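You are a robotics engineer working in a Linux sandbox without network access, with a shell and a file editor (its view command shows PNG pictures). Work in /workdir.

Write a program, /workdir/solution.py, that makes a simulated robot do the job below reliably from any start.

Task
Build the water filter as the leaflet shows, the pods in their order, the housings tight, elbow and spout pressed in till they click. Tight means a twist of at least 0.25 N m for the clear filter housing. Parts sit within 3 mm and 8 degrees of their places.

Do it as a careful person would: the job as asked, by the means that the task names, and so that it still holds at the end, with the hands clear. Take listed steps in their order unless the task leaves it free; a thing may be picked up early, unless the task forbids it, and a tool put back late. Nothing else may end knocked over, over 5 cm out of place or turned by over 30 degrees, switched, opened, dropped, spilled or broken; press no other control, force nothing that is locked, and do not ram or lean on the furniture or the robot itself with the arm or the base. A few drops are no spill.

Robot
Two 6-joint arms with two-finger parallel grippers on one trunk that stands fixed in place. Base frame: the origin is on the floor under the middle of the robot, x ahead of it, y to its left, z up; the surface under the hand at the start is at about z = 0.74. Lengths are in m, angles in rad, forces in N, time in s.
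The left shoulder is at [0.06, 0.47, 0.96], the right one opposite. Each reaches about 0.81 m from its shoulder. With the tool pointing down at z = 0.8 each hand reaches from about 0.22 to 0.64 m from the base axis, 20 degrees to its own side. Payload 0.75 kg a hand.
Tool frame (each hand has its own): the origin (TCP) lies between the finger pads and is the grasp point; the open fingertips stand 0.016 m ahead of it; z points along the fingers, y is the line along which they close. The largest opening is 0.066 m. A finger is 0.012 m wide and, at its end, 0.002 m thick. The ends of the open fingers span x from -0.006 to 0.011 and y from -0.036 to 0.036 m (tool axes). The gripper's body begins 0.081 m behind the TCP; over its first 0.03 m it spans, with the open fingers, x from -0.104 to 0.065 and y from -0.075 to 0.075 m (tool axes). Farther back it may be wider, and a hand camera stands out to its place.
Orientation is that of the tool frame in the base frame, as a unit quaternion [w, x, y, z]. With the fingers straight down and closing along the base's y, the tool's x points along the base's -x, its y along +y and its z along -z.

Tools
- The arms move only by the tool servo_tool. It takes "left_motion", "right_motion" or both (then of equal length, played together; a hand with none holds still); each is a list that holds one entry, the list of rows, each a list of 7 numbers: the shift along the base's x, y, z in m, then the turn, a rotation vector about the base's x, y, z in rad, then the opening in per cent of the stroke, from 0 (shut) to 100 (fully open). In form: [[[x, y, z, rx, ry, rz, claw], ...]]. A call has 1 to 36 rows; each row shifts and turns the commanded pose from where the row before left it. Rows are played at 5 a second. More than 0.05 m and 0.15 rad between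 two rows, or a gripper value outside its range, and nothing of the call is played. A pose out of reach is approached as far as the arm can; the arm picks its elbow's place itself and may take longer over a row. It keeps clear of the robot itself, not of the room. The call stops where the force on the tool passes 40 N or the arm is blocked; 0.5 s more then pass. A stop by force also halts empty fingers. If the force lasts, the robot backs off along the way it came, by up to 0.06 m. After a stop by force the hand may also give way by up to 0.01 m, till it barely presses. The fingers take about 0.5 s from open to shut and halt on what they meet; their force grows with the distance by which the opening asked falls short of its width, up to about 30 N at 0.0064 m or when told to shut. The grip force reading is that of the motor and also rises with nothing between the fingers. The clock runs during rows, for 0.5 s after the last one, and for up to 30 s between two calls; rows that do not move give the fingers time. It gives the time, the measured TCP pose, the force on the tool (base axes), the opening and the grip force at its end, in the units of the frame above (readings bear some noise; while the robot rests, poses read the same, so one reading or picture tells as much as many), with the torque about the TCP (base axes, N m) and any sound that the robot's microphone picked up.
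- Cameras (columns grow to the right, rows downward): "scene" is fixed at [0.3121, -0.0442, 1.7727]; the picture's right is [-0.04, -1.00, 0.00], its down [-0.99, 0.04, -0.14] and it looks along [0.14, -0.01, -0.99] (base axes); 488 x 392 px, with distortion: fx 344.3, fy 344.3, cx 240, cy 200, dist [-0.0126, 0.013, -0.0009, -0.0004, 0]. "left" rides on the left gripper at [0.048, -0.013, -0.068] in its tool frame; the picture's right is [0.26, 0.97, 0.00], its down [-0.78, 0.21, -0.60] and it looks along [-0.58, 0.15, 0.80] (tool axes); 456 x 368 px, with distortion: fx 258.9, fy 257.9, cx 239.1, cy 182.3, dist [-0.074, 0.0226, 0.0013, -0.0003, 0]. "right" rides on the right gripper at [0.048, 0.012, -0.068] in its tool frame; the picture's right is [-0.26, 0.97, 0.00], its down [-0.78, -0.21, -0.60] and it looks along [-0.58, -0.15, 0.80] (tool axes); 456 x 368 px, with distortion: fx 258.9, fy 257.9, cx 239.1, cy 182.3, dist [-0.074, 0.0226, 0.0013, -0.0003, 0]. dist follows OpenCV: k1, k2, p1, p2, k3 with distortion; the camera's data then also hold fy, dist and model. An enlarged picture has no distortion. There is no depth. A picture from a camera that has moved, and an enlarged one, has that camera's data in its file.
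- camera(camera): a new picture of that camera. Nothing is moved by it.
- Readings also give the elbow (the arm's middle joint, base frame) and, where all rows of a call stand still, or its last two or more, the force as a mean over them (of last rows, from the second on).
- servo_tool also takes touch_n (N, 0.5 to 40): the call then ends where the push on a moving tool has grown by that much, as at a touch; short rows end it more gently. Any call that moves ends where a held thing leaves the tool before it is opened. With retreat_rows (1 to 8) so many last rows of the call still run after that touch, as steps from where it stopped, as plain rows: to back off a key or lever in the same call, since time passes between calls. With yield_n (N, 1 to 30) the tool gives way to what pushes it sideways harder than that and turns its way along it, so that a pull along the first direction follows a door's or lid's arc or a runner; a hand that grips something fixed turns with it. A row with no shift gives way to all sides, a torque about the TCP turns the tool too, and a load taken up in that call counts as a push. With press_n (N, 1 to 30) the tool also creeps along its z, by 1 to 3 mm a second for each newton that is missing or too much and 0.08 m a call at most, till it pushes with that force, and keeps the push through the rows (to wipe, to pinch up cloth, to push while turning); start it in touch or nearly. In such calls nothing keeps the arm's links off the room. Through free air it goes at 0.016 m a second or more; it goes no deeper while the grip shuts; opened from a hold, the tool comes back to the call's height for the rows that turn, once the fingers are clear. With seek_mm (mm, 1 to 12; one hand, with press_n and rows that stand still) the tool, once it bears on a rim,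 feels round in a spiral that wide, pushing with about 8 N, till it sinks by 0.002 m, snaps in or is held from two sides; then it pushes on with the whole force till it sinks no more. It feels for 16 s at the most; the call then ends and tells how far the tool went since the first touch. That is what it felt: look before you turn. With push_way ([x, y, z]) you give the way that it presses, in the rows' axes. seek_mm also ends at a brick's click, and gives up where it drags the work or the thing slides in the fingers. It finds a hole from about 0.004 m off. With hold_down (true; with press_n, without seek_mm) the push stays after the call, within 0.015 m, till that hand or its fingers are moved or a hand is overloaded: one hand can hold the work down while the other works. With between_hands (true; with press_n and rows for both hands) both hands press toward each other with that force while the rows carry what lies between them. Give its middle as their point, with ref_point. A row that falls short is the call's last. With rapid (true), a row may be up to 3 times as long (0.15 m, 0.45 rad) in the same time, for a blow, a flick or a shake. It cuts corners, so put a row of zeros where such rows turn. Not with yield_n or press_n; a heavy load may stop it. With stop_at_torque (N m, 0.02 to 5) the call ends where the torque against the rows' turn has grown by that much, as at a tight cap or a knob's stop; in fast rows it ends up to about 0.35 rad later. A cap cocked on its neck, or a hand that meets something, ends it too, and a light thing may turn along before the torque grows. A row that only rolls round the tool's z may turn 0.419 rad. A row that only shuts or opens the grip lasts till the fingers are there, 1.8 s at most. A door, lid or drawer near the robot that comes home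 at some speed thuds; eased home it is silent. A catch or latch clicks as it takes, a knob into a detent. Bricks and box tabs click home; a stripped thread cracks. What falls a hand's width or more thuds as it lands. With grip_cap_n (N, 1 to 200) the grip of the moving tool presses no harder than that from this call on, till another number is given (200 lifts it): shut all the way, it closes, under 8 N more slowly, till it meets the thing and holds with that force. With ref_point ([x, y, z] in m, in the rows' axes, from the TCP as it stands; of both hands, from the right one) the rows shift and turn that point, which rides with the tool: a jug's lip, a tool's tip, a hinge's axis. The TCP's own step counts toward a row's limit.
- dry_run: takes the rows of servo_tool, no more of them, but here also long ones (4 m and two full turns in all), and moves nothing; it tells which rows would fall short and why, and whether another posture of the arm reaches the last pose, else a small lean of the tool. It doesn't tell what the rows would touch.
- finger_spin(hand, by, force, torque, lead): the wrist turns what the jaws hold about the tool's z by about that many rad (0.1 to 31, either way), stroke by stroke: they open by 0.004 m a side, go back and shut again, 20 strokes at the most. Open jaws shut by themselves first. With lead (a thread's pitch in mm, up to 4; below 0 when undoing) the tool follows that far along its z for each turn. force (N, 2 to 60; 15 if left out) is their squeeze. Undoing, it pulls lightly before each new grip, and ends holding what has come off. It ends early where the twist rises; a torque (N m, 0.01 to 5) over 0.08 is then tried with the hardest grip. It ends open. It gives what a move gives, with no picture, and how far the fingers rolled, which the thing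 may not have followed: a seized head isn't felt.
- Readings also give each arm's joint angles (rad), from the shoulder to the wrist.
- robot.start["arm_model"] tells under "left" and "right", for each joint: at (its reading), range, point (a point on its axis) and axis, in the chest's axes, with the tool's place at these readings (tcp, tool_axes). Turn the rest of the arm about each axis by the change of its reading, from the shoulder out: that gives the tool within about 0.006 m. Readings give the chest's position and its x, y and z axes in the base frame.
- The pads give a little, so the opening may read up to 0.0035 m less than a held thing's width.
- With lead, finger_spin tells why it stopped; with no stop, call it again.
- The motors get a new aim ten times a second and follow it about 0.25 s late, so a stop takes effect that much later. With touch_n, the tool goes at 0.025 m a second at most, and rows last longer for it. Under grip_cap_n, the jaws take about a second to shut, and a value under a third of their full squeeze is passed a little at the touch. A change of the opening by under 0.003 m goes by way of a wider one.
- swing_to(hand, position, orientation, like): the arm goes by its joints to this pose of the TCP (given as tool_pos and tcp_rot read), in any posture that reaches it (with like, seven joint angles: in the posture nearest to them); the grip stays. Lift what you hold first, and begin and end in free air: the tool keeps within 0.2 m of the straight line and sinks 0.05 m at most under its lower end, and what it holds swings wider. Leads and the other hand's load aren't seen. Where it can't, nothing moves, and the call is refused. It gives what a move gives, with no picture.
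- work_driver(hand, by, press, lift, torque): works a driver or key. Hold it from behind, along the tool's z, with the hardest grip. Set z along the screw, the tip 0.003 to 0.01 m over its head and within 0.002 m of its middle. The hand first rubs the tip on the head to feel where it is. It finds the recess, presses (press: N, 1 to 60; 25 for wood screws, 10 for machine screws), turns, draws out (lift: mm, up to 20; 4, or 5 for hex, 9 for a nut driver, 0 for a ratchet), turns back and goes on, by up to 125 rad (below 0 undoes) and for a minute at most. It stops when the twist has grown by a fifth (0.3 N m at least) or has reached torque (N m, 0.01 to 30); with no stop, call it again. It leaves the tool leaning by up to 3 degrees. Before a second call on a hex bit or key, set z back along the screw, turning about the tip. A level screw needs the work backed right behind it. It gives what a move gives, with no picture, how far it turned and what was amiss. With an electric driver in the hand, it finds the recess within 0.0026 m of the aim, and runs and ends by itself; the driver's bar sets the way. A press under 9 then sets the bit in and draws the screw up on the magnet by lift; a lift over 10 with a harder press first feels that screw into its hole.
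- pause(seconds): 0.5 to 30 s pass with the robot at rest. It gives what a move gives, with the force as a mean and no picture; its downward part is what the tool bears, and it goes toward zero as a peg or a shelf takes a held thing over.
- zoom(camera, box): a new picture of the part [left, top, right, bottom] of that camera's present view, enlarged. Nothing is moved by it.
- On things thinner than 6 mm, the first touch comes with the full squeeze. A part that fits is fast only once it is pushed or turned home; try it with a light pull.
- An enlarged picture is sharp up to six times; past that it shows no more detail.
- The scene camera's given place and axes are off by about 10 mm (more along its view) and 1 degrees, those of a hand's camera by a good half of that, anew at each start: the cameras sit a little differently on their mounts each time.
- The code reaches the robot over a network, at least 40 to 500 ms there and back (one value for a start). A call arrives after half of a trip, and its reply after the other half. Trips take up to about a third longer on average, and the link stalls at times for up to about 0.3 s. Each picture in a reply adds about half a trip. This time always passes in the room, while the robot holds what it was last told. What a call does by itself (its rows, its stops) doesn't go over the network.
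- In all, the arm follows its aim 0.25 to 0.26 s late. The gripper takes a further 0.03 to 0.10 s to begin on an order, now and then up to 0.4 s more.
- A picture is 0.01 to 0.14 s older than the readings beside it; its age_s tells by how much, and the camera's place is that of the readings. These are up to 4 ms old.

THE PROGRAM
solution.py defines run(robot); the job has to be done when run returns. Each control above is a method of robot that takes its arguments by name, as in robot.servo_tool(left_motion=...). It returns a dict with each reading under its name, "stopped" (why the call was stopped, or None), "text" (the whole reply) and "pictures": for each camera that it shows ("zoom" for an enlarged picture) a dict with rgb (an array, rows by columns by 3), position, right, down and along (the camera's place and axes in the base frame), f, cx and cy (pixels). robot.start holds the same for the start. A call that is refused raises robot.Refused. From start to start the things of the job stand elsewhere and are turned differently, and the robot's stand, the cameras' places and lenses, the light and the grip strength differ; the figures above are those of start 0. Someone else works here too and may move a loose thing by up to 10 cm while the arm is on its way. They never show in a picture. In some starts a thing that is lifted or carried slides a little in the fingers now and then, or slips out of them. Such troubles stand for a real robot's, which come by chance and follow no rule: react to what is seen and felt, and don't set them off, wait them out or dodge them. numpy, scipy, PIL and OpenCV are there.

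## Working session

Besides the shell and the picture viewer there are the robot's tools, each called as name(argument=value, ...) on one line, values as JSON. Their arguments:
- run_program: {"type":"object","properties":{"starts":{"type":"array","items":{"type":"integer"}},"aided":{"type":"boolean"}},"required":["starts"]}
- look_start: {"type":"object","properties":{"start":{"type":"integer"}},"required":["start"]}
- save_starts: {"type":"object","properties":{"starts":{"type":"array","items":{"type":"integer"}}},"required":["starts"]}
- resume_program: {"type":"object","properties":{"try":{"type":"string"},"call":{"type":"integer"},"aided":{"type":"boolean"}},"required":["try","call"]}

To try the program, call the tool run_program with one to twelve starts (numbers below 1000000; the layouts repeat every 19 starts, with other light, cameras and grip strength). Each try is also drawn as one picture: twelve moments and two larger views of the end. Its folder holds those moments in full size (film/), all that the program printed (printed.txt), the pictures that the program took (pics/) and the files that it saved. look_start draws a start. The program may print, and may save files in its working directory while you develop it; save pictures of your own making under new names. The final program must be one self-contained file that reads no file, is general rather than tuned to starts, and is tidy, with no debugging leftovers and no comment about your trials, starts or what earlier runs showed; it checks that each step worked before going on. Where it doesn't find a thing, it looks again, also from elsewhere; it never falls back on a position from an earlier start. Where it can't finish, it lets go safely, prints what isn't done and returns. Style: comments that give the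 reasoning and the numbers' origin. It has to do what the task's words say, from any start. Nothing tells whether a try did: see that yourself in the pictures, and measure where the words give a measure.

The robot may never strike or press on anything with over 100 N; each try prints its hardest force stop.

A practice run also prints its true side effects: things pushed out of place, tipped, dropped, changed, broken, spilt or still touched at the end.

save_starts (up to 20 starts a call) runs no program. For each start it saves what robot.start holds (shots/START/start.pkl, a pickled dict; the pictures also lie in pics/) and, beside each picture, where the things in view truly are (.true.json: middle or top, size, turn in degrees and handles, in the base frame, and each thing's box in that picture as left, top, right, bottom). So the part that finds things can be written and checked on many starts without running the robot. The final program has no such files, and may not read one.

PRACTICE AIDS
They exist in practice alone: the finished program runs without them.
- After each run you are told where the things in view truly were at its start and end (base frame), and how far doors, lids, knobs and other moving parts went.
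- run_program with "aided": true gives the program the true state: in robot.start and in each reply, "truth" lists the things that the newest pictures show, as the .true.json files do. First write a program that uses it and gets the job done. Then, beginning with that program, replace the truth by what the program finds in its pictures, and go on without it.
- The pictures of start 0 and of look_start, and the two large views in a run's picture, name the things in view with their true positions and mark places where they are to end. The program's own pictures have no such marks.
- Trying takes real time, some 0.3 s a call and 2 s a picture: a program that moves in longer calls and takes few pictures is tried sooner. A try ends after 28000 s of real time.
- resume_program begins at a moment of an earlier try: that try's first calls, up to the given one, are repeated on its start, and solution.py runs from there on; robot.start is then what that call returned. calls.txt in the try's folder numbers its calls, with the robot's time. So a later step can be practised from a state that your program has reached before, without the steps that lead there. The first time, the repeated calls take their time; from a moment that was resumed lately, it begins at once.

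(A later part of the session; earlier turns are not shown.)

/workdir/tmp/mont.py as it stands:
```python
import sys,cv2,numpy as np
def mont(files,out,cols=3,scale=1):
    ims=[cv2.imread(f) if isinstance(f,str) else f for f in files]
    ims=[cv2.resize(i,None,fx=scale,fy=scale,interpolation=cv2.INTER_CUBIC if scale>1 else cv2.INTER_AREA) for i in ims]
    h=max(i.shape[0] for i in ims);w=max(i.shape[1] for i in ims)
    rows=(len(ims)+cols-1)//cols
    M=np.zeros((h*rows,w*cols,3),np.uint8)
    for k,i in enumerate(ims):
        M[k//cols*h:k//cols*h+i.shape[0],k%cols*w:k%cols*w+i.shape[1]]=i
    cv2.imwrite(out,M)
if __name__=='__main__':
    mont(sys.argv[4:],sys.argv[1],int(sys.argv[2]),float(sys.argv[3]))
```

```bash
cd /workdir; cat parts/70_hand.py
```

```text
# ---------------------------------------------------------------- what one hand can do
# For the calibration: bearing from the shoulder (degrees outward), reach, height,
# the spot along the plate that is looked at, and the roll. They spread all six joints.
OUTLOOKS = ((-10, 0.47, 0.98, 0.09, -25), (-30, 0.33, 1.03, 0.06, 25), (-45, 0.48, 1.03, 0.04, 50),
            (-65, 0.5, 0.99, 0.0, 15), (-55, 0.36, 0.99, 0.06, -30), (-38, 0.54, 0.98, 0.09, -40),
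            (-22, 0.54, 0.98, 0.11, -55), (-28, 0.52, 0.97, 0.06, 0), (-10, 0.52, 1.0, 0.09, 15))
HOVER = 7 * MM
THREAD = 1400 * DEG     # a housing is home after about 3.4 turns
TIGHT = 0.33            # N m: a third more than the task asks


class Hand:
    def __init__(self, world, arm):
        self.world, self.arm, self.eye = world, arm, world.eyes[arm]
        self.other = next(eye for eye in world.eyes.values() if eye is not self.eye)
        self.part = self.hold = self.width = None    # what it holds, its pose in the tool's frame and its width

    def obstacles(self, *but):
        return self.world.things(self.part, *but) + self.other.arm.bodies()

    def travel(self, q):
        load = apply(self.hold, self.part.shape.surface) if self.part else np.zeros((0, 3))
        self.arm.play(self.arm.tour(route(self.arm, q, self.obstacles(), load)))

    def park(self):
        """Stands out of the scene camera's way, with the plate in view between the open fingers."""
        arm, plate = self.arm, self.world.plate
        place = np.array([0.33, 0.44 * arm.sign - 0.01, 1.0])
        x, y, _ = (plate.T[:3, 3] if plate else 0.55 * X) - place
        q = arm.joints(shift(place) @ leaning(np.arctan2(y, x), 42 * DEG))
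        arm.opening = STROKE
        if plate and norm(q - arm.goal) > 0.1:
            self.travel(q)
        if arm.adrift:
            arm.swing(q)
        arm.trim = np.zeros(6)

    def calibrate(self):
        arm, world, shots = self.arm, self.world, []
        for bearing, reach, height, aside, roll in OUTLOOKS:
            place = arm.shoulder * (1 - Z) + apply(turn(Z, bearing * DEG * arm.sign), reach * X) + height * Z
            x, y, z = apply(world.plate.T, aside * arm.sign * Y) - place
            tilt = np.arctan2(np.hypot(x, y), -z) - 14 * DEG
            arm.play(arm.tour(arm.follow([shift(place) @ leaning(np.arctan2(y, x), tilt, roll * DEG * arm.sign)])))
            shots.append((arm.q, self.eye.snap(), world.blockers(self.eye)))
        if self.eye.calibrate(shots, world.landmarks(), world.things()) > 2:
            raise Setback(f"the {arm.side} arm's pictures disagree")

    # -- looking

    def views(self, *points):
        """This hand's view, and if points are given the other hand's enlarged view of them."""
        views = [self.world.view(self.eye)]
        if points:
            views.append(self.world.view(self.other, np.vstack([p + 0.04 * grid(*[(-1, 1)] * 3) for p in points])))
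        return views

    def study(self, views, *freedoms, plate=False):
        """Fits the free things, and if asked the plate, to the views; gives the first one's share."""
        world, things = self.world, [freedom.subject for freedom in freedoms]
        before, more = world.plate.T, [Freedom(view, MM, 0.004) for view in views[1:]]
        if plate:
            more.insert(0, Freedom(world.plate, 2 * MM, (0.004, 0.004, 0.012)))
        shares = fit(more + list(freedoms), things + [world.plate] * plate, views, world.things())
        if plate and shares[-1] < 0.25:
            world.plate.T = before
            raise Setback("the base plate is not where it was")
        world.carry_along(world.plate, before, things)
        return shares[0]

    def slippage(self, scale=1):
        """How the held part may have moved: along the pads, and about the line between them."""
        tool = self.arm.tool()
        self.part.T = tool @ self.hold
        return Freedom(self.part, scale * np.array([2, 0.8, 2]) * MM, scale * np.array([0.02, 0.06, 0.03]),
                       tool @ shift(PAD + 0.01 * Z))

    def study_load(self, views, *freedoms, plate=False):
        if self.empty():
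            raise Setback(f"the {self.part.shape.name} has slipped out")
        if self.study(views, self.slippage(), *freedoms, plate=plate) < 0.5:
            if self.study(views, self.slippage(4)) < 0.33:
                raise Setback(f"the {self.part.shape.name} is not as it was taken")
        self.hold = inv(self.arm.tool()) @ self.part.T

    def empty(self):
        return self.part is None or self.arm.width < 0.5 * self.width

    # -- taking up and letting go

    def reach_for(self, part, site, choice):
        """Brings the open fingers round the part, correcting by the hand's camera."""
        arm = self.arm
        expected = part.T = site.part.T
        arm.opening, site.part = site.grasps.openings[choice], part
        self.travel(arm.follow([site.stops(choice)[1]])[0])
        lies_flat = np.abs(np.abs(part.shape.rests) - part.tilt).min() < 0.01 and not part.holder
        for _ in range(3):
            back = site.stops(choice)[1]
            arm.settle(back, back[:3, 2], 1.3 * MM, 3)
            spot, part.T = site.stops(choice)[0][:3, 3], expected
            freedom = Freedom(part, 3 * MM, (0.015, 0.015, 0.08) if lies_flat else 0.08, shift(part.anchor))
            if self.study(self.views(), freedom) < 0.38:
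                part.T = expected
                raise Setback(f"the {part.shape.name} is not where it was")
            if norm(site.stops(choice)[0][:3, 3] - spot) < 2.2 * MM:
                break
        self.advance(site.stops(choice)[0])

    def advance(self, T, speed=0.07):
        """Slides to T, and makes up for what the arm stays short."""
        arm = self.arm
        way = unit((T - arm.tool(arm.goal))[:3, 3])
        arm.slide(T, speed)
        short = (T - arm.tool())[:3, 3] @ way
        if short > 1.3 * MM:
            arm.slide(shift(min(short, 4 * MM) * way) @ T)

    def grasp(self, part, width):
        arm = self.arm
        arm.grip(0)
        if not -4.5 * MM < arm.width - width < 2.5 * MM:     # the pads give, so the opening reads less
            raise Setback(f"the fingers did not get the {part.shape.name}")
        self.part, self.hold, self.width = part, inv(arm.tool()) @ part.T, width

    def pick(self, part, site, choice):
        self.reach_for(part, site, choice)
        self.grasp(part, site.grasps.widths[choice])
        part.holder = None
        self.arm.slide(shift(site.rise * Z) @ self.arm.tool(self.arm.goal))
        self.study_load(self.views())

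    def grasps(self):
        return present_grasps(self.part.shape, self.hold, self.width)

    def release(self, holder=None):
        """Takes any push off the part, opens and draws back; then looks where it has come to rest."""
        arm, part, grasps, tool = self.arm, self.part, self.grasps(), self.arm.tool()
        part.T, part.holder = tool @ self.hold, holder
        if norm((arm.tool(arm.goal) - tool)[:3, 3]) > 3 * MM or arm.adrift:
            arm.slide(tool)
        arm.grip(grasps.openings[0])
        self.part = None
        self.world.seen.pop(part, None)
        arm.slide(arm.tool(arm.goal) @ shift(-grasps.backs[0] * Z), 0.08)
        views = self.views(part.anchor) if holder else self.views()
        if self.study(views, Freedom(part, 3 * MM, 0.07, shift(part.anchor)), plate=bool(holder)) < 0.35:
            self.world.lose(part)
            raise Setback(f"the {part.shape.name} has not stayed where it was put")

    def withdraw(self):
        """Gets the fingers away from whatever they are at."""
        arm = self.arm
        if gaps(apply(arm.tool(), finger_points(arm.width)[0]), self.world.things(), 0.02).min() < 0.015:
            arm.grip(max(arm.opening, arm.width + 0.018))
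            arm.slide(arm.tool(arm.goal) @ shift(-0.045 * Z))

    def upright_at(self, T):
        """The tool pose that has the held part at T, up to a turn about the axis of a round one."""
        if not self.part.shape.pointed:
            now = self.arm.tool(self.arm.goal) @ self.hold
            T = pose(rot(arc(now[:3, 2], T[:3, 2])) @ now[:3, :3], T[:3, 3])
        return T @ inv(self.hold)

    def carry(self, sites):
        """Takes the held part to just above the best of the sites; gives its pose there."""
        move = best_site(sites)
        if move is NO_MOVE:
            raise Setback(f"the {self.part.shape.name} cannot be put there as it is held")
        at, _, lifted = move.sites[0].stops(move.choices[0])
        self.travel(self.arm.follow([lifted])[0])
        return at @ self.hold

    def set_down(self, T):
        self.study_load(self.views())
        self.arm.settle(self.upright_at(shift(0.012 * Z) @ T), within=2 * MM, tries=2)
        self.advance(self.upright_at(shift(-MM * Z) @ T), 0.03)
        self.release()

    # -- putting into place

    def insert(self, seat, yaw):
        """Lowers the held part onto its seat and lets go."""
        arm, part = self.arm, self.part
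        if seat.over:
            self.line_up(seat.over, yaw)
        for _ in range(4):
            self.line_up(seat, yaw)
            depth = min(seat.depth - seat.drop, 9 * MM)
            self.advance(self.upright_at(shift(-depth * Z) @ seat.mouth(yaw)), 0.035)
            if self.entered(seat, depth):
                break
            arm.slide(shift(0.018 * Z) @ arm.tool(arm.goal))
        else:
            raise Setback(f"the {part.shape.name} does not go in")
        if seat.depth - seat.drop > depth + MM:
            if seat.core:   # the tube leans in its hole: stand it up first, or it would bind
                arm.slide(self.upright_at(shift((seat.depth - depth - 4 * MM) * Z) @ seat.foot(yaw)))
            self.advance(self.upright_at(shift(seat.drop * Z) @ seat.foot(yaw)), 0.05)
        self.release(self.world.plate)

    def line_up(self, seat, yaw):
        """Holds the part just over the mouth, by what both hands' cameras see of the two."""
        arm, part = self.arm, self.part
        for attempt in range(5):
            lean = [Freedom(seat.core.part, 0.4 * MM, (0.04, 0.04, 0))] if seat.core else []
            self.study_load(self.views(seat.mouth()[:3, 3], seat.foot()[:3, 3], (arm.tool() @ self.hold)[:3, 3]),
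                            *lean, plate=True)
            miss = (part.T - seat.mouth())[:3, 3]
            if attempt and norm(miss[:2]) < (0.9 + 0.25 * attempt) * MM and part.tilt < 3 * DEG and miss[2] > MM:
                return
            arm.settle(self.upright_at(shift(HOVER * Z) @ seat.mouth(yaw)), tries=4)

    def entered(self, seat, depth):
        """Whether the part has passed the mouth; if it sits on the rim, it is first stirred a little."""
        arm, part = self.arm, self.part

        def inside():
            return (seat.mouth() - arm.tool() @ self.hold)[2, 3] > 0.5 * depth
        if not inside():
            centre = arm.tool(arm.goal)
            arm.play(arm.follow([*(shift(2.5 * MM * spokes(1, 0.5)) @ centre), centre]))
        self.study_load(self.views(seat.mouth()[:3, 3]), plate=True)
        return inside() and part.tilt < 9 * DEG and norm((part.T - seat.mouth())[:2, 3]) < 6 * MM

    def twist(self, angle, about, step, **options):
        """Turns the tool about the upright line through a point, step radians a row."""
        start = self.arm.tool(self.arm.goal)
        rows = int(abs(angle) / step) + 2
        self.arm.play(self.arm.follow(swivel(start, about, np.outer(np.arange(1, rows + 1) / rows, angle * Z))), **options)

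    def screw(self, part, move, angle):
        """Turns a housing stroke by stroke, till two strokes running have ended at the torque."""
        arm, site, choice, stops = self.arm, move.sites[0], move.choices[0], 0
        self.reach_for(part, site, choice)
        start, axis = site.stops(choice)[0], part.middle
        for _ in range(int(THREAD / abs(angle)) + 3):
            self.grasp(part, site.grasps.widths[choice])
            try:
                self.twist(angle, axis, 0.03 if stops else 0.08, stop_at_torque=TIGHT)
                stops = 0
            except Stopped:
                if "torque" not in str(arm.reply["stopped"]):
                    raise
                stops += 1
            turned = step_between(start, arm.tool())[5]
            if stops > 1 and abs(turned) < 25 * DEG:
                self.release(self.world.plate)
                return
            arm.slide(arm.tool(arm.goal))
            arm.grip(STROKE)
            self.part = None
            self.twist(-turned, axis, 0.14)
            arm.settle(start, start[:3, 1], 1.5 * MM, 2)
        raise Setback("the housing does not get tight")

    def press(self):
        """Pushes straight down, harder and harder, till the held part is heard to snap in."""
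        arm = self.arm
        rest, give = arm.aim, -arm.jacobian(arm.q)[2] / STIFFNESS
        for force in (3, 6, 9, 12, 15):     # it takes about 6 N, and the pads slide at about 15
            arm.send(np.linspace(arm.aim, rest + force * give, 4)[1:])
            heard = any(sound in arm.reply["text"].partition("heard:")[2] for sound in ("snap", "click"))
            if heard:
                break
        arm.send(np.linspace(arm.aim, rest, 4)[1:])
        return heard
```

```bash
cd /workdir; cat parts/80_job.py; cat exp/dev.py
```

```text
# ---------------------------------------------------------------- the job
REGRIP = 6      # what setting a part down and taking it up anew adds to a plan's cost
STACK = Shape("finished station", [drum(29, 0, 116)], 0.05)


class Seat:
    """Where a part belongs.

    In mm: its place along the plate, the height of its foot when home and when it starts to
    enter, and how far above home the fingers let go. core is the seat of the tube that it goes
    onto; over is a seat that it has to pass on its way down.
    """

    def __init__(self, plate, kind, y, foot, mouth, drop, core=None, over=None):
        self.plate, self.kind, self.y, self.core, self.over = plate, kind, y, core, over
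        self.home, self.depth, self.drop = shift(MM * (y * Y + foot * Z)), (mouth - foot) * MM, drop * MM
        self.part = None

    def __str__(self):
        return self.kind.name + (f" at station {STATIONS.index(self.y) + 1}" if self.y in STATIONS else "")

    def foot(self, yaw=0.0):
        return self.plate.T @ self.home @ turn(Z, yaw)

    def mouth(self, yaw=0.0):
        T = self.foot(yaw) @ shift(self.depth * Z)
        if self.core:
            T[:2, 3] = apply(self.core.part.T, TUBE.length * Z)[:2]
        return T

    def yaw(self, part):
        M = inv(self.foot()) @ part.T
        return np.arctan2(M[1, 0], M[0, 0]) * self.kind.pointed

    def holds(self, part, height=0.0, within=2.5 * MM):
        """Whether the part stands here, that far above home."""
        *aside, up = apply(inv(self.foot()), part.T[:3, 3])
        return part.shape is self.kind and norm(aside) < 4 * MM and abs(up - height) < within and part.tilt < 7 * DEG


def leaflet_seats(plate):
    """All seats in the leaflet's order."""
    rings = [Seat(plate, RING, y, 0, BOSS, 5.5) for y in STATIONS]      # the fingertips reach below a ring
    tubes = [Seat(plate, TUBE, y, 0, BOSS, 1) for y in STATIONS]
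    fillings = [Seat(plate, kind, tube.y, BOSS, 103, 0.5, tube) for kind, tube in zip(CARTRIDGES, tubes)]
    fillings += [Seat(plate, kind, STATIONS[2], BOSS + 20 * k, 103, 0.5, tubes[2]) for k, kind in enumerate(PODS)]
    caps = [Seat(plate, CAP, tube.y, BOSS + 80, 103, 0.5, tube) for tube in tubes]
    # A housing's home here is where it lands on the thread. The middle one is turned while there is most room.
    housings = [Seat(plate, HOUSING, caps[k].y, 10.3, BOSS, -0.5, over=caps[k]) for k in (1, 0, 2)]
    fittings = [Seat(plate, kind, y, -STEM, 0, 4) for kind, y in zip((ELBOW, SPOUT), PORTS)]
    return rings + tubes + fillings + caps + housings + fittings


class Job:
    def __init__(self, robot):
        arms = [Arm(robot, side) for side in ("left", "right")]
        self.world = World(robot, arms)
        self.hands = [Hand(self.world, arm) for arm in arms]
        self.seats = []

    def persist(self, step, *arguments, tries=6):
        """Does a step; after a setback it frees the hands and has another go."""
        for left in range(tries)[::-1]:
            try:
                self.free_hands()
                return step(*arguments)
            except Setback as setback:
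                print(f"setback: {setback}")
                if not left:
                    raise

    def free_hands(self):
        for hand in self.hands:
            if hand.part and hand.empty():
                self.world.lose(hand.part)
                hand.part = None
            if hand.part and hand.part.holder:
                hand.release(hand.part.holder)
            elif hand.part:
                hand.part.T = hand.arm.tool() @ hand.hold
                hand.arm.slide(shift(headroom(hand.part, hand.obstacles()) * Z) @ hand.arm.tool())
                hand.set_down(hand.carry(self.ways_down(hand, self.rests(hand.part))))
            hand.withdraw()
            hand.park()

    def get_ready(self):
        self.world.take_stock()
        self.seats = leaflet_seats(self.world.plate)

    # -- choosing moves

    def places(self, part, targets, ghosts=()):
        """For each target (a pose of the part and its extra cost), both hands' sites."""
        obstacles = [[*hand.obstacles(part), *ghosts] for hand in self.hands]
        return [[Site(hand, Thing(part.shape, T), all_grasps(part.shape), things, extra)
                 for hand, things in zip(self.hands, obstacles)] for T, extra in targets]

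    def ways_down(self, hand, targets):
        grasps, obstacles = hand.grasps(), hand.obstacles()
        return [Site(hand, Thing(hand.part.shape, T), grasps, obstacles, extra) for T, extra in targets]

    def rests(self, part):
        """Free poses on the board for a part that has to change hands or be taken another way."""
        world, kind, targets = self.world, part.shape, []
        things = [thing for thing in world.things(part) if thing.shape not in (BOARD, TABLE)]
        spots = apply(world.board.T, grid(np.arange(-0.12, 0.13, 0.04), np.arange(-0.28, 0.29, 0.04), [0]))
        for tilt in kind.rests:
            lying = abs(np.sin(tilt)) > 0.01
            for yaw in np.arange(0, 360, 30 if lying else 360) * DEG:
                poses = shift(spots) @ resting(kind, turn(Z, yaw) @ turn(X, tilt))
                points = apply(poses, kind.surface[::4])
                room = gaps(points.reshape(-1, 3), things, 0.04).reshape(len(poses), -1).min(1)
                inside = (BOARD.high - np.abs(apply(inv(world.board.T), points)))[..., :2].min((1, 2))
                targets += [(T, REGRIP + 2 * lying + 60 * (0.04 - gap))
                            for T, gap in zip(poses, np.minimum(room, inside)) if gap > 0.012]
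        return targets

    @staticmethod
    def goals(seat):
        """A fitting may go in pointing any way, since it can be turned in its port."""
        yaws = np.arange(-180, 180, 20) * DEG if seat.kind.pointed else [0]
        return [(shift(seat.drop * Z) @ seat.foot(yaw), 3 * abs(yaw)) for yaw in yaws]

    def plan(self, part, seat, ghosts=(), direct=True):
        """The next move on the part's way to the seat, and whether it ends there."""
        ends = [part.T] + [swivel(part.T, part.middle, np.pi * part.T[:3, 0])] * part.shape.two_ended
        start, goal = self.places(part, [(T, 0) for T in ends], ghosts), self.places(part, self.goals(seat))
        straight = best_chain([start, goal]) if direct else NO_MOVE
        if straight.cost < 2.5 * REGRIP:
            return straight, True
        rests = self.places(part, self.rests(part))
        move = min(straight, best_chain([start, rests, goal]), key=lambda move: move.cost)
        if move is NO_MOVE:
            move = best_chain([start, rests, rests, goal])
        return move, move is straight and move is not NO_MOVE

    def candidates(self, seat):
        """The parts that could fill a seat; like parts go to their seats in the order they lie from left to right."""
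        parts = [part for part in self.world.parts if part.shape is seat.kind and not part.done]
        rank = sum(other.kind is seat.kind and not other.part and other.y < seat.y for other in self.seats)
        ys = sorted(part.middle[1] for part in parts)[:rank + 1]
        return sorted(parts, key=lambda part: abs(part.middle[1] - ys[-1]) + 0.1 * part.middle[0] - seat.holds(part))

    def stroke(self, part, angle):
        """The best grasp for turning a standing part toward that angle, and how far it gets."""
        turns, best = np.linspace(0, angle, int(abs(angle) / (20 * DEG)) + 2), (np.inf, NO_MOVE, 0)
        for hand in self.hands:
            obstacles = hand.obstacles(part)
            sites = [Site(hand, Thing(part.shape, part.T @ turn(Z, yaw)), all_grasps(part.shape), obstacles, rise=0)
                     for yaw in turns]
            for count in range(2, len(turns) + 1):
                move = best_move(sites[:count], rigid=True)
                best = min(best, ((move.cost / count + 2) / (count - 1), move, turns[count - 1]), key=lambda way: way[0])
        if best[1] is NO_MOVE:
            raise Setback(f"there is no room to turn the {part.shape.name}")
        return best[1:]

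    # -- the steps

    def relay(self, part, move):
        """Lays the part on the board where the move ends, or else as near as its hold allows."""
        hand, target = move.sites[0].hand, move.sites[1].part
        hand.pick(part, move.sites[0], move.choices[0])
        hand.set_down(hand.carry(self.ways_down(hand, [(target.T, 0)])))
        hand.park()

    def fetch_early(self, seat):
        """Brings a part to the front now if the stations would later be in the way."""
        ghosts = [Thing(STACK, self.world.plate.T @ shift(y * MM * Y)) for y in STATIONS]
        for part in self.candidates(seat)[:1]:
            if apply(inv(self.world.plate.T), part.middle)[0] > 0:
                self.world.survey()
                later, direct = self.plan(part, seat, ghosts)
                if not direct:
                    now, _ = self.plan(part, seat, direct=False)
                    if now.cost < later.cost - 1:
                        self.relay(part, now)

    def bring(self, seat):
        """Gets a part to stand in the seat."""
        for _ in range(5):
            self.world.survey()
            for part in self.candidates(seat):
                if part.holder and seat.holds(part, within=9 * MM if seat.over else 2.5 * MM):
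                    return part
                move, direct = self.plan(part, seat)
                if move is not NO_MOVE:
                    break
            else:
                raise Setback(f"no {seat.kind.name} is within reach")
            if not direct:
                self.relay(part, move)
                continue
            hand = move.sites[0].hand
            hand.pick(part, move.sites[0], move.choices[0])
            part.T = hand.carry(self.ways_down(hand, self.goals(seat)))
            hand.insert(seat, seat.yaw(part))
            if seat.holds(part):
                return part
            break
        raise Setback(f"the {seat} does not sit right")

    def screw_on(self, seat, part):
        move, angle = self.stroke(part, -159 * DEG)
        move.sites[0].hand.screw(part, move, angle)
        if not seat.holds(part, -8 * MM):
            raise Setback(f"the {seat} is stuck short of its ring")

    def snap_in(self, seat, part):
        """Turns a fitting in its port till it points at the robot, and presses it home."""
        for _ in range(6):
            # The long spout has to swing round on the side away from the housings.
            outward = np.sign(seat.y) * np.pi / 2 * (seat.kind is SPOUT)
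            wanted = wrap(-seat.yaw(part) - outward) + outward
            move, angle = self.stroke(part, wanted)
            hand = move.sites[0].hand
            for other in self.hands:
                if other is not hand:
                    other.park()
            hand.reach_for(part, move.sites[0], move.choices[0])
            hand.grasp(part, move.sites[0].grasps.widths[move.choices[0]])
            hand.twist(angle, part.T[:3, 3], 0.1)
            for _ in range(3 * (angle == wanted)):
                hand.study_load(hand.views(part.anchor, part.middle), plate=True)
                if abs(seat.yaw(part)) < 2.5 * DEG:
                    snapped = hand.press()
                    hand.release(self.world.plate)
                    if snapped and seat.holds(part) and abs(seat.yaw(part)) < 6 * DEG:
                        return
                    raise Setback(f"the {seat} has not clicked home")
                hand.twist(-seat.yaw(part), part.T[:3, 3], 0.03)
            hand.release(self.world.plate)
        raise Setback(f"the {seat} does not turn")

    def fill(self, seat):
        part = self.bring(seat)
        if seat.kind is HOUSING:
            self.free_hands()
            self.screw_on(seat, part)
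        elif seat.kind.pointed:
            self.snap_in(seat, part)
        seat.part, part.done = part, True

    def build(self):
        self.persist(self.get_ready)
        for hand in self.hands:
            self.persist(hand.calibrate)
        self.persist(self.world.survey)
        for seat in self.seats:
            if seat.core or seat.over:
                self.persist(self.fetch_early, seat)
        for seat in self.seats:
            self.persist(self.fill, seat)


def run(robot):
    job = Job(robot)
    try:
        job.build()
    except Setback:
        print("not done:", ", ".join(str(seat) for seat in job.seats if not seat.part) or "the whole job")
    job.persist(job.free_hands)
# ================================================================ DEV HARNESS
import pickle as _pk, os as _os, time as _time, traceback as _tb, json as _json, resource as _res
np.set_printoptions(precision=1, suppress=True, linewidth=200)
cv2.setNumThreads(1)
exec(open('/workdir/exp/draw.py').read())
_CFG = _json.load(open('/workdir/tmp/cfg.json'))
class _D: calls = 0; t = 0; n = 0; depth = 0; truth = {}; job = None; log = None; robot = None; t0 = _time.time(); mock = False; cur = None
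def _log(*a):
    _D.log.write('%4d %6.1f ' % (_D.calls, _D.t) + ' ' * _D.depth + ' '.join(str(x) for x in a) + '\n'); _D.log.flush()
_print = print
def print(*a, **k):
    _log('PRINT', *a)
    if not str(a[0]).startswith('setback') or _D.mock: _print(*a, **k)
class _Robot:
    def __init__(s, r): s._r = r; s.start = r.start; s.Refused = r.Refused
    def __getattr__(s, name):
        f = getattr(s._r, name)
        def g(**k):
            _D.calls += 1
            r = f(**k); _D.t = r.get('time_s', _D.t)
            if r.get('truth'): _D.truth[k.get('camera')] = (_D.calls, r['truth'])
            if r.get('stopped'): _log('STOP', name, r['stopped'], '|', r['text'][:260].replace('\n', ' '))
            if 'heard' in r.get('text', ''): _log('HEARD', r['text'].partition('heard')[2][:60].replace('\n', ' '))
            return r
        return g
def _names():
    N = {}
    for k, v in globals().items():
        if isinstance(v, Shape) or (isinstance(v, type) and v.__module__ == Shape.__module__): N[k] = v
        elif k in ('PODS', 'CARTRIDGES', 'FINGERS'): N.update({f'{k}{i}': x for i, x in enumerate(v)})
    N['robot'] = _D.robot
    return N
def _save(obj, path):
    ids = {id(v): k for k, v in _names().items()}
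    class P(_pk.Pickler):
        def persistent_id(s, o):
            if isinstance(o, View): return ('view', [dict(p, rgb=cv2.imencode('.jpg', np.asarray(p['rgb'], np.uint8), [1, 97, cv2.IMWRITE_JPEG_SAMPLING_FACTOR, cv2.IMWRITE_JPEG_SAMPLING_FACTOR_444])[1]) for p in o.pictures], o.T, o.white, o.blockers)
            return ids.get(id(o))
    with open(path, 'wb') as f: P(f).dump(obj)
def _load(path):
    N = _names(); seen = {}
    class U(_pk.Unpickler):
        def persistent_load(s, k):
            if isinstance(k, tuple):
                key = k[1][0]['rgb'].tobytes()
                if key not in seen: seen[key] = View([dict(p, rgb=cv2.imdecode(p['rgb'], 1)) for p in k[1]], *k[2:])
                return seen[key]
            return N[k]
    with open(path, 'rb') as f: return U(f).load()
_vi = View.__init__
def _vinit(s, pictures, T, white, blockers): _vi(s, pictures, T, white, blockers); s.white = white
View.__init__ = _vinit
def _fmt(x):
    if isinstance(x, Thing): return '%s@%s t%.0f' % (x.shape.name, (x.middle * 1e3).round(), angle_between(x.T[:3, 2], Z) / DEG)
    if isinstance(x, Move):
        if x is NO_MOVE: return 'NO_MOVE'
        o = '%s c%.1f' % (x.sites[0].hand.arm.side, x.cost)
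        for s, k in list(zip(x.sites, x.choices))[::max(1, len(x.sites) - 1)]:
            T = s.stops(k)[0]; o += ' [%s c%.1f hd%.0f tl%.0f q%s]' % (_fmt(s.part), s.cost[k], np.arctan2(T[1, 2], T[0, 2]) / DEG, np.arccos(-T[2, 2]) / DEG, s.hand.arm.joints(T))
        return o
    if isinstance(x, (Seat, str, bool, np.bool_)): return str(x)
    if isinstance(x, (float, np.floating)): return '%.3f' % x
    if isinstance(x, tuple): return ' '.join(_fmt(y) for y in x)
    if isinstance(x, Hand): return x.arm.side[0].upper()
    return ''
def _trace(cls, name, after=None, enter=True):
    f = getattr(cls, name, None)
    if f is None: return
    def g(*a, **k):
        if enter: _log(name, _fmt(a))
        _D.depth += 1; t = _time.process_time(); c = _D.calls
        try: r = f(*a, **k)
        finally: _D.depth -= 1
        if after: _log(name, '->', after(r, *a, **k), '(%dc %.1fs)' % (_D.calls - c, _time.process_time() - t))
        return r
    setattr(cls, name, g)
def _true(part):
    """error against the truth, in the plate's frame"""
    W = _D.job.world; L = [t for c, T in sorted(_D.truth.values(), key=lambda x: -x[0]) if c > _D.calls - 2 for t in T]
    for t in L:
        if 'manifold' in t['name'] or 'base' in t['name']: _D.plate = t
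    L = [t for t in L if all(w in t['name'] for w in part.shape.name.split())]
    if not L: return ''
    G = shift(np.round((W.plate.T[:3, 3] - [.548, -.03, 0]) / .05) * .05 * [1, 1, 0] + [.54807, -.0301, .7817]) @ inv(W.plate.T)
    m = apply(G, part.middle); t = min(L, key=lambda t: norm(m - t['centre']))
    return 'TRUE err %s tilt %s' % ((m - t['centre']) * 1e3, t['tilt'])
def _picture(views, things, tag, about):
    if _D.mock: return
    W = _D.job.world; ims = []
    for v in views:
        near = norm(v.T[:3, 3] - about) < .25
        ims.append(draw(v, things, W.things(), scale=400 / (v.high - v.low)[1], text=tag) if near else draw(v, things, W.things(), scale=400, about=about, size=.16))
    cv2.imwrite('v/%04d.jpg' % _D.calls, np.hstack([i[:399] for i in ims]))
_study = Hand.study
def _st(s, views, *fr, plate=False, **k):
    W = s.world; p0 = W.plate.T; th = [f.subject for f in fr]; T0 = [t.T for t in th]
    if _CFG.get('keep') and not _D.mock:
        lv, W.last_view = W.last_view, None; _save((s, views, fr, plate), 'v/%04d.pkl' % _D.calls); W.last_view = lv
    try: r = _study(s, views, *fr, plate=plate, **k)
    finally: _picture(views, th + [W.plate] * plate, '%d %s' % (_D.calls, th[0].shape.name), th[0].anchor)
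    o = 'share %s' % np.array2string(np.array(_D.shares), precision=2)
    for t, T in zip(th, T0): o += ' | %s d%s r%.1f tilt %.1f' % (t.shape.name, (t.anchor - apply(T, t.shape.anchor)) * 1e3, angle_between(T[:3, 2], t.T[:3, 2]) / DEG, t.tilt / DEG)
    if plate: o += ' | plate %s' % (step_between(p0, W.plate.T) * 1e3)
    if plate and _D.cur: o += ' | vs mouth %s foot %s yaw %.1f' % ((th[0].T - _D.cur.mouth())[:3, 3] * 1e3, (th[0].T - _D.cur.foot())[:3, 3] * 1e3, _D.cur.yaw(th[0]) / DEG)
    _log('study', o, _true(th[0]))
    return r
Hand.study = _st
_fit = fit
def fit(*a, **k):
    _D.shares = _fit(*a, **k); return _D.shares
def _off(arm, T): d = step_between(T, arm.tool()); return 'off %s %.1fdeg' % (d[:3] * 1e3, norm(d[3:]) / DEG)
for _n in ('pick', 'insert', 'release', 'set_down', 'screw', 'calibrate', 'reach_for'): _trace(Hand, _n)
for _n in ('relay', 'fill', 'snap_in', 'screw_on'): _trace(Job, _n)
_trace(World, 'lose')
_trace(Job, 'plan', lambda r, *a, **k: _fmt(r), False); _trace(Job, 'stroke', lambda r, *a, **k: _fmt(r), False)
_trace(Arm, 'settle', lambda r, s, T, *a, **k: _off(s, T) + ' trim %s' % (s.trim * 1e3).round(), False)
_trace(Arm, 'grip', lambda r, s, *a, **k: 'w %.1f' % (s.width * 1e3), False)
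_trace(Hand, 'advance', lambda r, s, T, *a, **k: _off(s.arm, T) + ' F %s' % s.arm.force, False)
_trace(Hand, 'travel', lambda r, s, q: _off(s.arm, s.arm.tool(q)) + ' q %s' % q, False)
_trace(Hand, 'twist', lambda r, s, a, *b, **k: '%.0f ' % (a / DEG) + _off(s.arm, s.arm.tool(s.arm.goal)) + ' Mz %.2f F %s' % (s.arm.torque[2], s.arm.force), False)
_trace(Hand, 'entered', lambda r, *a: r, False); _trace(Hand, 'press', lambda r, *a: r, False)
_trace(Camera, 'calibrate', lambda r, s, *a: '%.2f %s %s' % (r, s.arm.base_error * 1e3, s.arm.joint_error * 1e3), False)
_view = World.view
def _vw(s, camera, *a, **k):
    v = _view(s, camera, *a, **k)
    if camera is s.camera: _D.scene = v
    return v
World.view = _vw
def _sv(r, W, *a, **k):
    if not _D.mock: cv2.imwrite('v/s%04d.jpg' % _D.calls, draw(_D.scene, W.things(), scale=760, about=W.board.T[:3, 3] + .05 * X, size=.8, text=_os.path.basename(_os.getcwd()) + ' %d' % _D.calls))
    return 'missing %s weak %s' % ([k.name for k in W.missing], [(t.shape.name, round(float(x), 2)) for t, x in W.seen.items() if x < .5 and t in W.things() and not getattr(t, 'done', 0)])
_trace(World, 'survey', _sv, False)
_search = World.search
def _se(s, kind, views, *a):
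    if not _D.mock and getattr(_D, 'saved', 0) != _D.calls: _D.saved = _D.calls; _save((s, views), 'v/search%04d.pkl' % _D.calls)
    n = len(s.parts); _search(s, kind, views, *a); _log('search', kind.name, [_fmt(p) for p in s.parts[n:]])
World.search = _se
class _Enough(BaseException): pass
_persist = Job.persist
def _ps(s, step, *a, **k):
    _D.n += 1
    if _D.n <= getattr(s, '_skip', 0): return
    _D.cur = a[0] if a and isinstance(a[0], Seat) else None
    if _D.cur:
        try: s.free_hands()
        except Setback as e: _log('setback before checkpoint', e)
        if not _D.mock and (step.__name__ == 'fill' or not getattr(_D, 'first', 0)):
            _D.first = 1; _D.robot.pause(seconds=.5); s._skip = _D.n - 1; _save(s, 'ck_%04d.pkl' % _D.calls); _log('CHECKPOINT', step.__name__, a[0], 'real %.0fs cpu %.0fs mem %dMB' % (_time.time() - _D.t0, _time.process_time(), _res.getrusage(0).ru_maxrss / 1024))
        if _CFG.get('until') and _CFG['until'] in f'{step.__name__} {a[0]}' or _os.path.exists('/workdir/tmp/halt'): raise _Enough
    if 'tries' in _CFG: k['tries'] = _CFG['tries']
    return _persist(s, step, *a, **k)
Job.persist = _ps
_Job, _run = Job, run
_ji = Job.__init__
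def _jinit(s, robot):
    if _D.resume: s.__dict__.update(_load(_D.resume).__dict__)
    else: _ji(s, robot)
    _D.job = s
Job.__init__ = _jinit
def run(robot):
    _os.makedirs('v', exist_ok=True); _D.log = open('log.txt', 'w'); _D.robot = _Robot(robot); _D.resume = None
    if robot.start.get('time_s', 0) > 1:
        _D.resume = _CFG['resume']; _D.calls = int(_D.resume[-8:-4])
    try: _run(_D.robot)
    except _Enough: pass
    except Exception: _log(_tb.format_exc()); _print('CRASH', _tb.format_exc().splitlines()[-1])
    _log('END', sum(bool(s.part) for s in _D.job.seats), 'seats; real %.0fs cpu %.0fs' % (_time.time() - _D.t0, _time.process_time()))
```

```bash
cd /workdir; cat tmp/mock.py tmp/tr.py tmp/dl.py tmp/ed.py build.py; cat tmp/cfg.json; ls tmp/mock
```

```text
"""kinematics-only stand-in for the robot, from a checkpoint: python tmp/mock.py CK.pkl [tag] -> tmp/mock/TAG.txt"""
import sys,os
os.environ['OPENBLAS_NUM_THREADS']='1';os.chdir('/workdir')
exec(compile(open('tmp/sol.py').read(),'tmp/sol.py','exec'));exec(compile(open('exp/dev.py').read(),'exp/dev.py','exec'))
_CFG.clear();_CFG['tries']=2;_D.mock=True
class R:
    class Refused(Exception):pass
    start={};t=0;w={'left':.066,'right':.066};got=0;turned=0
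    def rep(s,stopped=None):
        r=dict(stopped=stopped,text='',time_s=s.t)
        for a in _D.job.world.arms:
            h=a.side;q=a.goal;T=a.links(q)[2]
            r.update({h+'_joint angles':np.insert(q*a.mirror,2,0),h+'_tool_pos':T[:3,3],h+'_tcp_rot':np.roll(Rotation.from_matrix(T[:3,:3]).as_quat(),1),h+'_grip_width':s.w[h],h+'_wrist_torque':np.zeros(3),h+'_ft_force':np.zeros(3)})
        return r
    def servo_tool(s,**k):
        for h in s.w:
            for row in k.get(h+'_motion',[[]])[0]:s.w[h]=row[6]*.00066 or s.got;s.t+=.2
        s.t+=.8
        if 'stop_at_torque' in k:
            s.turned+=abs(sum(row[5] for h in s.w for row in k.get(h+'_motion',[[]])[0]))
            if s.turned>21:
                a=[h.arm for h in _D.job.hands if h.part][0];a.goal=a.q;return s.rep('torque')
        return s.rep()
    def swing_to(s,**k):return s.rep()
    def pause(s,**k):return s.rep()
r=R()
_g=Hand.grasp
def g(s,part,width,*a,**k):r.got=width-.001;return _g(s,part,width,*a,**k)
Hand.grasp=g
_s=Hand.screw
def sc(s,part,*a):r.turned=0;_s(s,part,*a);part.T=shift(-.008*Z)@part.T
Hand.screw=sc
_p=Hand.press
def pr(s,*a):_p(s,*a);return True
Hand.press=pr
def st(s,views,*fr,**k):
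    p=fr[0].subject
    if s.part is None and p.holder is s.world.plate and p.shape is not HOUSING:p.T=_D.cur.foot(_D.cur.yaw(p))
    return .8
Hand.study=st;Hand.views=lambda *a,**k:[];World.survey=lambda *a,**k:None
tag=sys.argv[2] if len(sys.argv)>2 else sys.argv[1].split('start')[1].split('/')[0]
_D.log=open(f'tmp/mock/{tag}.txt','w');_D.robot=_Robot(r);_D.resume=sys.argv[1]
_run(_D.robot);L=open(f'tmp/mock/{tag}.txt').read()
_print(tag,sum(bool(s.part) for s in _D.job.seats),'seats',L.count(' relay '),'relays',_D.calls,'calls %.0f s sim, %.0f s cpu'%(r.t,_time.process_time()),_res.getrusage(0).ru_maxrss//1024,'MB')
exec(open('/workdir/tmp/dl.py').read())
for st in range(19):
    if not os.path.exists(f'tmp/mock/ck{st}.pkl'):continue
    J=_D.job=_load(f'tmp/mock/ck{st}.pkl');W=J.world
    for p in W.parts:
        if p.holder:continue
        m=best_site(J.places(p,[(p.T,0)])[0])
        if m.cost>6:
            parts=W.parts;W.parts=[q for q in parts if q.shape.pointed];m2=best_site(J.places(p,[(p.T,0)])[0]);W.parts=parts
            print(st,_fmt(p),'rel',(apply(inv(W.plate.T),p.middle)*1e3).round()[:2],'d %.0f'%(min(norm((p.middle-a.shoulder-a.base_error)[:2]) for a in W.arms)*1e3),'%.1f'%m.cost,'alone %.1f'%m2.cost,_fmt(m2).split(' c')[-1])
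import sys,os,glob,time
os.environ['OPENBLAS_NUM_THREADS']='1';os.chdir('/workdir');sys.path.insert(0,'tmp')
exec(compile(open('tmp/sol.py').read(),'tmp/sol.py','exec'));exec(compile(open('exp/dev.py').read(),'exp/dev.py','exec'))
from mont import mont
_CFG.clear();_D.mock=True;_D.log=open('/dev/null','w');_D.robot=object();print=_print
def why(J,part,hand,ghosts=()):
    s=Site(hand,part,all_grasps(part.shape),hand.obstacles(part)+list(ghosts));arm=hand.arm
    idx=np.flatnonzero(np.isfinite(s.cost));print(hand.arm.side,len(idx),'reachable, rise',s.rise)
    for k in idx[np.argsort(s.cost[idx])][:40]:
        at,back,lifted=s.stops(k);q=arm.joints(np.stack([at,back,lifted]));P=arm_points(arm,q,s.grasps.openings[k])
        o=[(t.shape.name,round(d.min()*1e3),int(i[d.argmin()]//P.shape[1]),(apply(inv(at),P[0,i[d.argmin()]%P.shape[1]])*1e3).round().astype(int).tolist()) for t,i,d in nearby(P.reshape(-1,3),s.obstacles,.01) if d.min()<.0057]
        print(k,'hd %.0f tl %.0f up %.1f'%(np.arctan2(at[1,2],at[0,2])/DEG,np.arccos(-at[2,2])/DEG,at[2,0]),q[0],o)
def rect(view,T,xs,ys):
    """picture of the plane z=0 of T: rows along xs, columns along ys (mm)"""
    P=apply(inv(view.T)@T,grid(xs,ys,[0])*MM).reshape(len(xs),len(ys),3);x,y=P[...,0]/P[...,2],P[...,1]/P[...,2];im=np.zeros(x.shape+(3,),np.uint8)
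    for p in view.pictures:
        k1,k2,p1,p2,_=p.get('dist',np.zeros(5));r=x*x+y*y;k=1+k1*r+k2*r*r
        m=np.stack([x*k*p['f']+p['cx']-.5,y*k*p.get('fy',p['f'])+p['cy']-.5],-1).astype(np.float32)
        cv2.remap(np.ascontiguousarray(np.asarray(p['rgb'],np.uint8)[...,::-1]),m,None,cv2.INTER_CUBIC,im,cv2.BORDER_TRANSPARENT)
    return im
import glob
def sub(n,a,b,cnt=1):
    p=glob.glob(f'/workdir/parts/{n}*.py')[0] if isinstance(n,int) else n;s=open(p).read()
    assert s.count(a)>=1,(p,a[:60]);assert cnt!=1 or s.count(a)==1,('many',p,a[:60]);open(p,'w').write(s.replace(a,b))
def between(n,a,b,new):
    p=glob.glob(f'/workdir/parts/{n}*.py')[0] if isinstance(n,int) else n;s=open(p).read()
    i=s.index(a);j=s.index(b,i+1) if b else len(s);open(p,'w').write(s[:i]+new+s[j:])
import sys,glob
src='\n\n'.join(open(f).read().rstrip('\n')+'\n' for f in sorted(glob.glob('/workdir/parts/*.py')))
open('/workdir/tmp/sol.py','w').write(src)
for f in sys.argv[1:]:src+='\n\n'+open(f).read()
compile(src,'solution.py','exec')
open('/workdir/solution.py','w').write(src)
{"resume":"/workdir/runs/020_start2/ck_0058.pkl"}
0.txt
D.pkl
ck0.pkl
ck1.pkl
ck10.pkl
ck11.pkl
ck12.pkl
ck13.pkl
ck14.pkl
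ck15.pkl
ck16.pkl
ck17.pkl
ck18.pkl
ck2.pkl
ck3.pkl
ck4.pkl
ck5.pkl
ck6.pkl
ck8.pkl
ck9.pkl
log.txt
out.pkl
p000.pkl
p001.pkl
p002.pkl
p003.pkl
p004.pkl
p005.pkl
p006.pkl
p007.pkl
p008.pkl
p009.pkl
p010.pkl
p011.pkl
p012.pkl
p013.pkl
p014.pkl
p015.pkl
p016.pkl
p017.pkl
p018.pkl
p019.pkl
p020.pkl
p021.pkl
p022.pkl
p023.pkl
p024.pkl
s00.png
s01.png
s02.png
s03.png
s04.png
s05.png
s06.png
s08.png
s09.png
s10.png
s11.png
s12.png
s13.png
s14.png
s15.png
s16.png
s17.png
s18.png
x000.png
x001.png
x002.png
x003.png
x004.png
x005.png
x006.png
x007.png
x008.png
x009.png
x010.png
x011.png
x012.png
x013.png
x014.png
x015.png
x016.png
x017.png
x018.png
x019.png
x020.png
x021.png
x022.png
x023.png
x024.png
```

```bash
cd /workdir; python build.py exp/dev.py; (time python tmp/mock.py tmp/mock/ck2.pkl 2) 2>&1 | tail -20 & python tmp/tr.py; wait
```

```text
2 20 seats 2 relays 523 calls 1344 s sim, 19 s cpu 139 MB

real	0m19.518s
user	0m18.847s
sys	0m0.455s
0 cap@[674. -98. 748.] t0 rel [113. -61.] d 716 inf alone inf NO_MOVE
0 housing@[722.  72. 795.] t55 rel [162. 109.] d 755 inf alone inf NO_MOVE
2 black cartridge@[ 688. -186.  759.] t90 rel [ 144. -144.] d 697 9.5 alone 6.5 6.5 hd34 tl37 q[0.4 1.1 0.8 0.2 0.6 0.4]]
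2 white cartridge@[ 679. -271.  759.] t90 rel [ 135. -229.] d 656 inf alone 0.9 0.9 hd9 tl30 q[ 0.4  1.1  0.8 -0.2  0.7  0.4]]
4 purple pod@[ 713. -316.  750.] t0 rel [ 125. -223.] d 679 inf alone 2.6 2.6 hd19 tl30 q[ 0.2  1.1  0.8  0.1  0.7 -0.2]]
4 white cartridge@[ 707. -377.  780.] t0 rel [ 119. -284.] d 661 inf alone 2.7 2.7 hd-17 tl23 q[ 0.2  1.1  0.6 -0.2  1.1  0.6]]
4 housing@[731. 140. 801.] t39 rel [140. 233.] d 749 inf alone inf NO_MOVE
6 yellow pod@[ 621. -240.  756.] t29 rel [  88. -216.] d 620 inf alone 2.7 2.7 hd-11 tl16 q[ 0.4  1.1  0.8 -0.2  1.   0.5]]
6 cap@[ 660. -130.  748.] t0 rel [ 127. -106.] d 702 inf alone inf NO_MOVE
6 cap@[626.  76. 753.] t22 rel [ 92. 100.] d 714 inf alone inf NO_MOVE
6 housing@[711. 210. 768.] t91 rel [177. 234.] d 725 inf alone inf NO_MOVE
9 black cartridge@[688.  35. 780.] t0 rel [129.  75.] d 751 inf alone inf NO_MOVE
10 orange pod@[ 674. -251.  750.] t0 rel [ 108. -217.] d 639 inf alone 1.5 1.5 hd20 tl23 q[0.3 1.  1.  0.  0.8 0.1]]
11 cap@[ 640. -112.  748.] t0 rel [108. -67.] d 701 inf alone inf NO_MOVE
12 white cartridge@[ 691. -424.  759.] t90 rel [ 146. -314.] d 635 inf alone inf NO_MOVE
13 white cartridge@[ 676. -310.  759.] t90 rel [ 143. -261.] d 653 inf alone 1.3 1.3 hd-13 tl30 q[ 0.3  1.1  0.7 -0.3  0.8  0.6]]
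13 housing@[685.  32. 795.] t55 rel [154.  81.] d 765 inf alone inf NO_MOVE
15 orange pod@[ 656. -296.  750.] t0 rel [ 107. -268.] d 621 inf alone 3.3 3.3 hd-4 tl15 q[ 0.3  1.1  0.9 -0.1  1.   0.5]]
16 orange pod@[ 634. -119.  748.] t1 rel [ 99. -95.] d 679 inf alone inf NO_MOVE
17 cap@[652. 133. 748.] t0 rel [104. 274.] d 679 inf alone 2.5 2.5 hd-14 tl30 q[-0.6  1.1  0.8  0.2  0.8 -0.4]]
17 black cartridge@[ 675. -117.  759.] t90 rel [127.  24.] d 709 inf alone inf NO_MOVE
```

```bash
cd /workdir; echo '{"keep":1,"tries":3}' > tmp/cfg.json; rm -f tmp/halt; python build.py exp/dev.py; df -h /workdir | tail -1
```

```text
/dev/vda        252G  2.4G   79G   3% /
```

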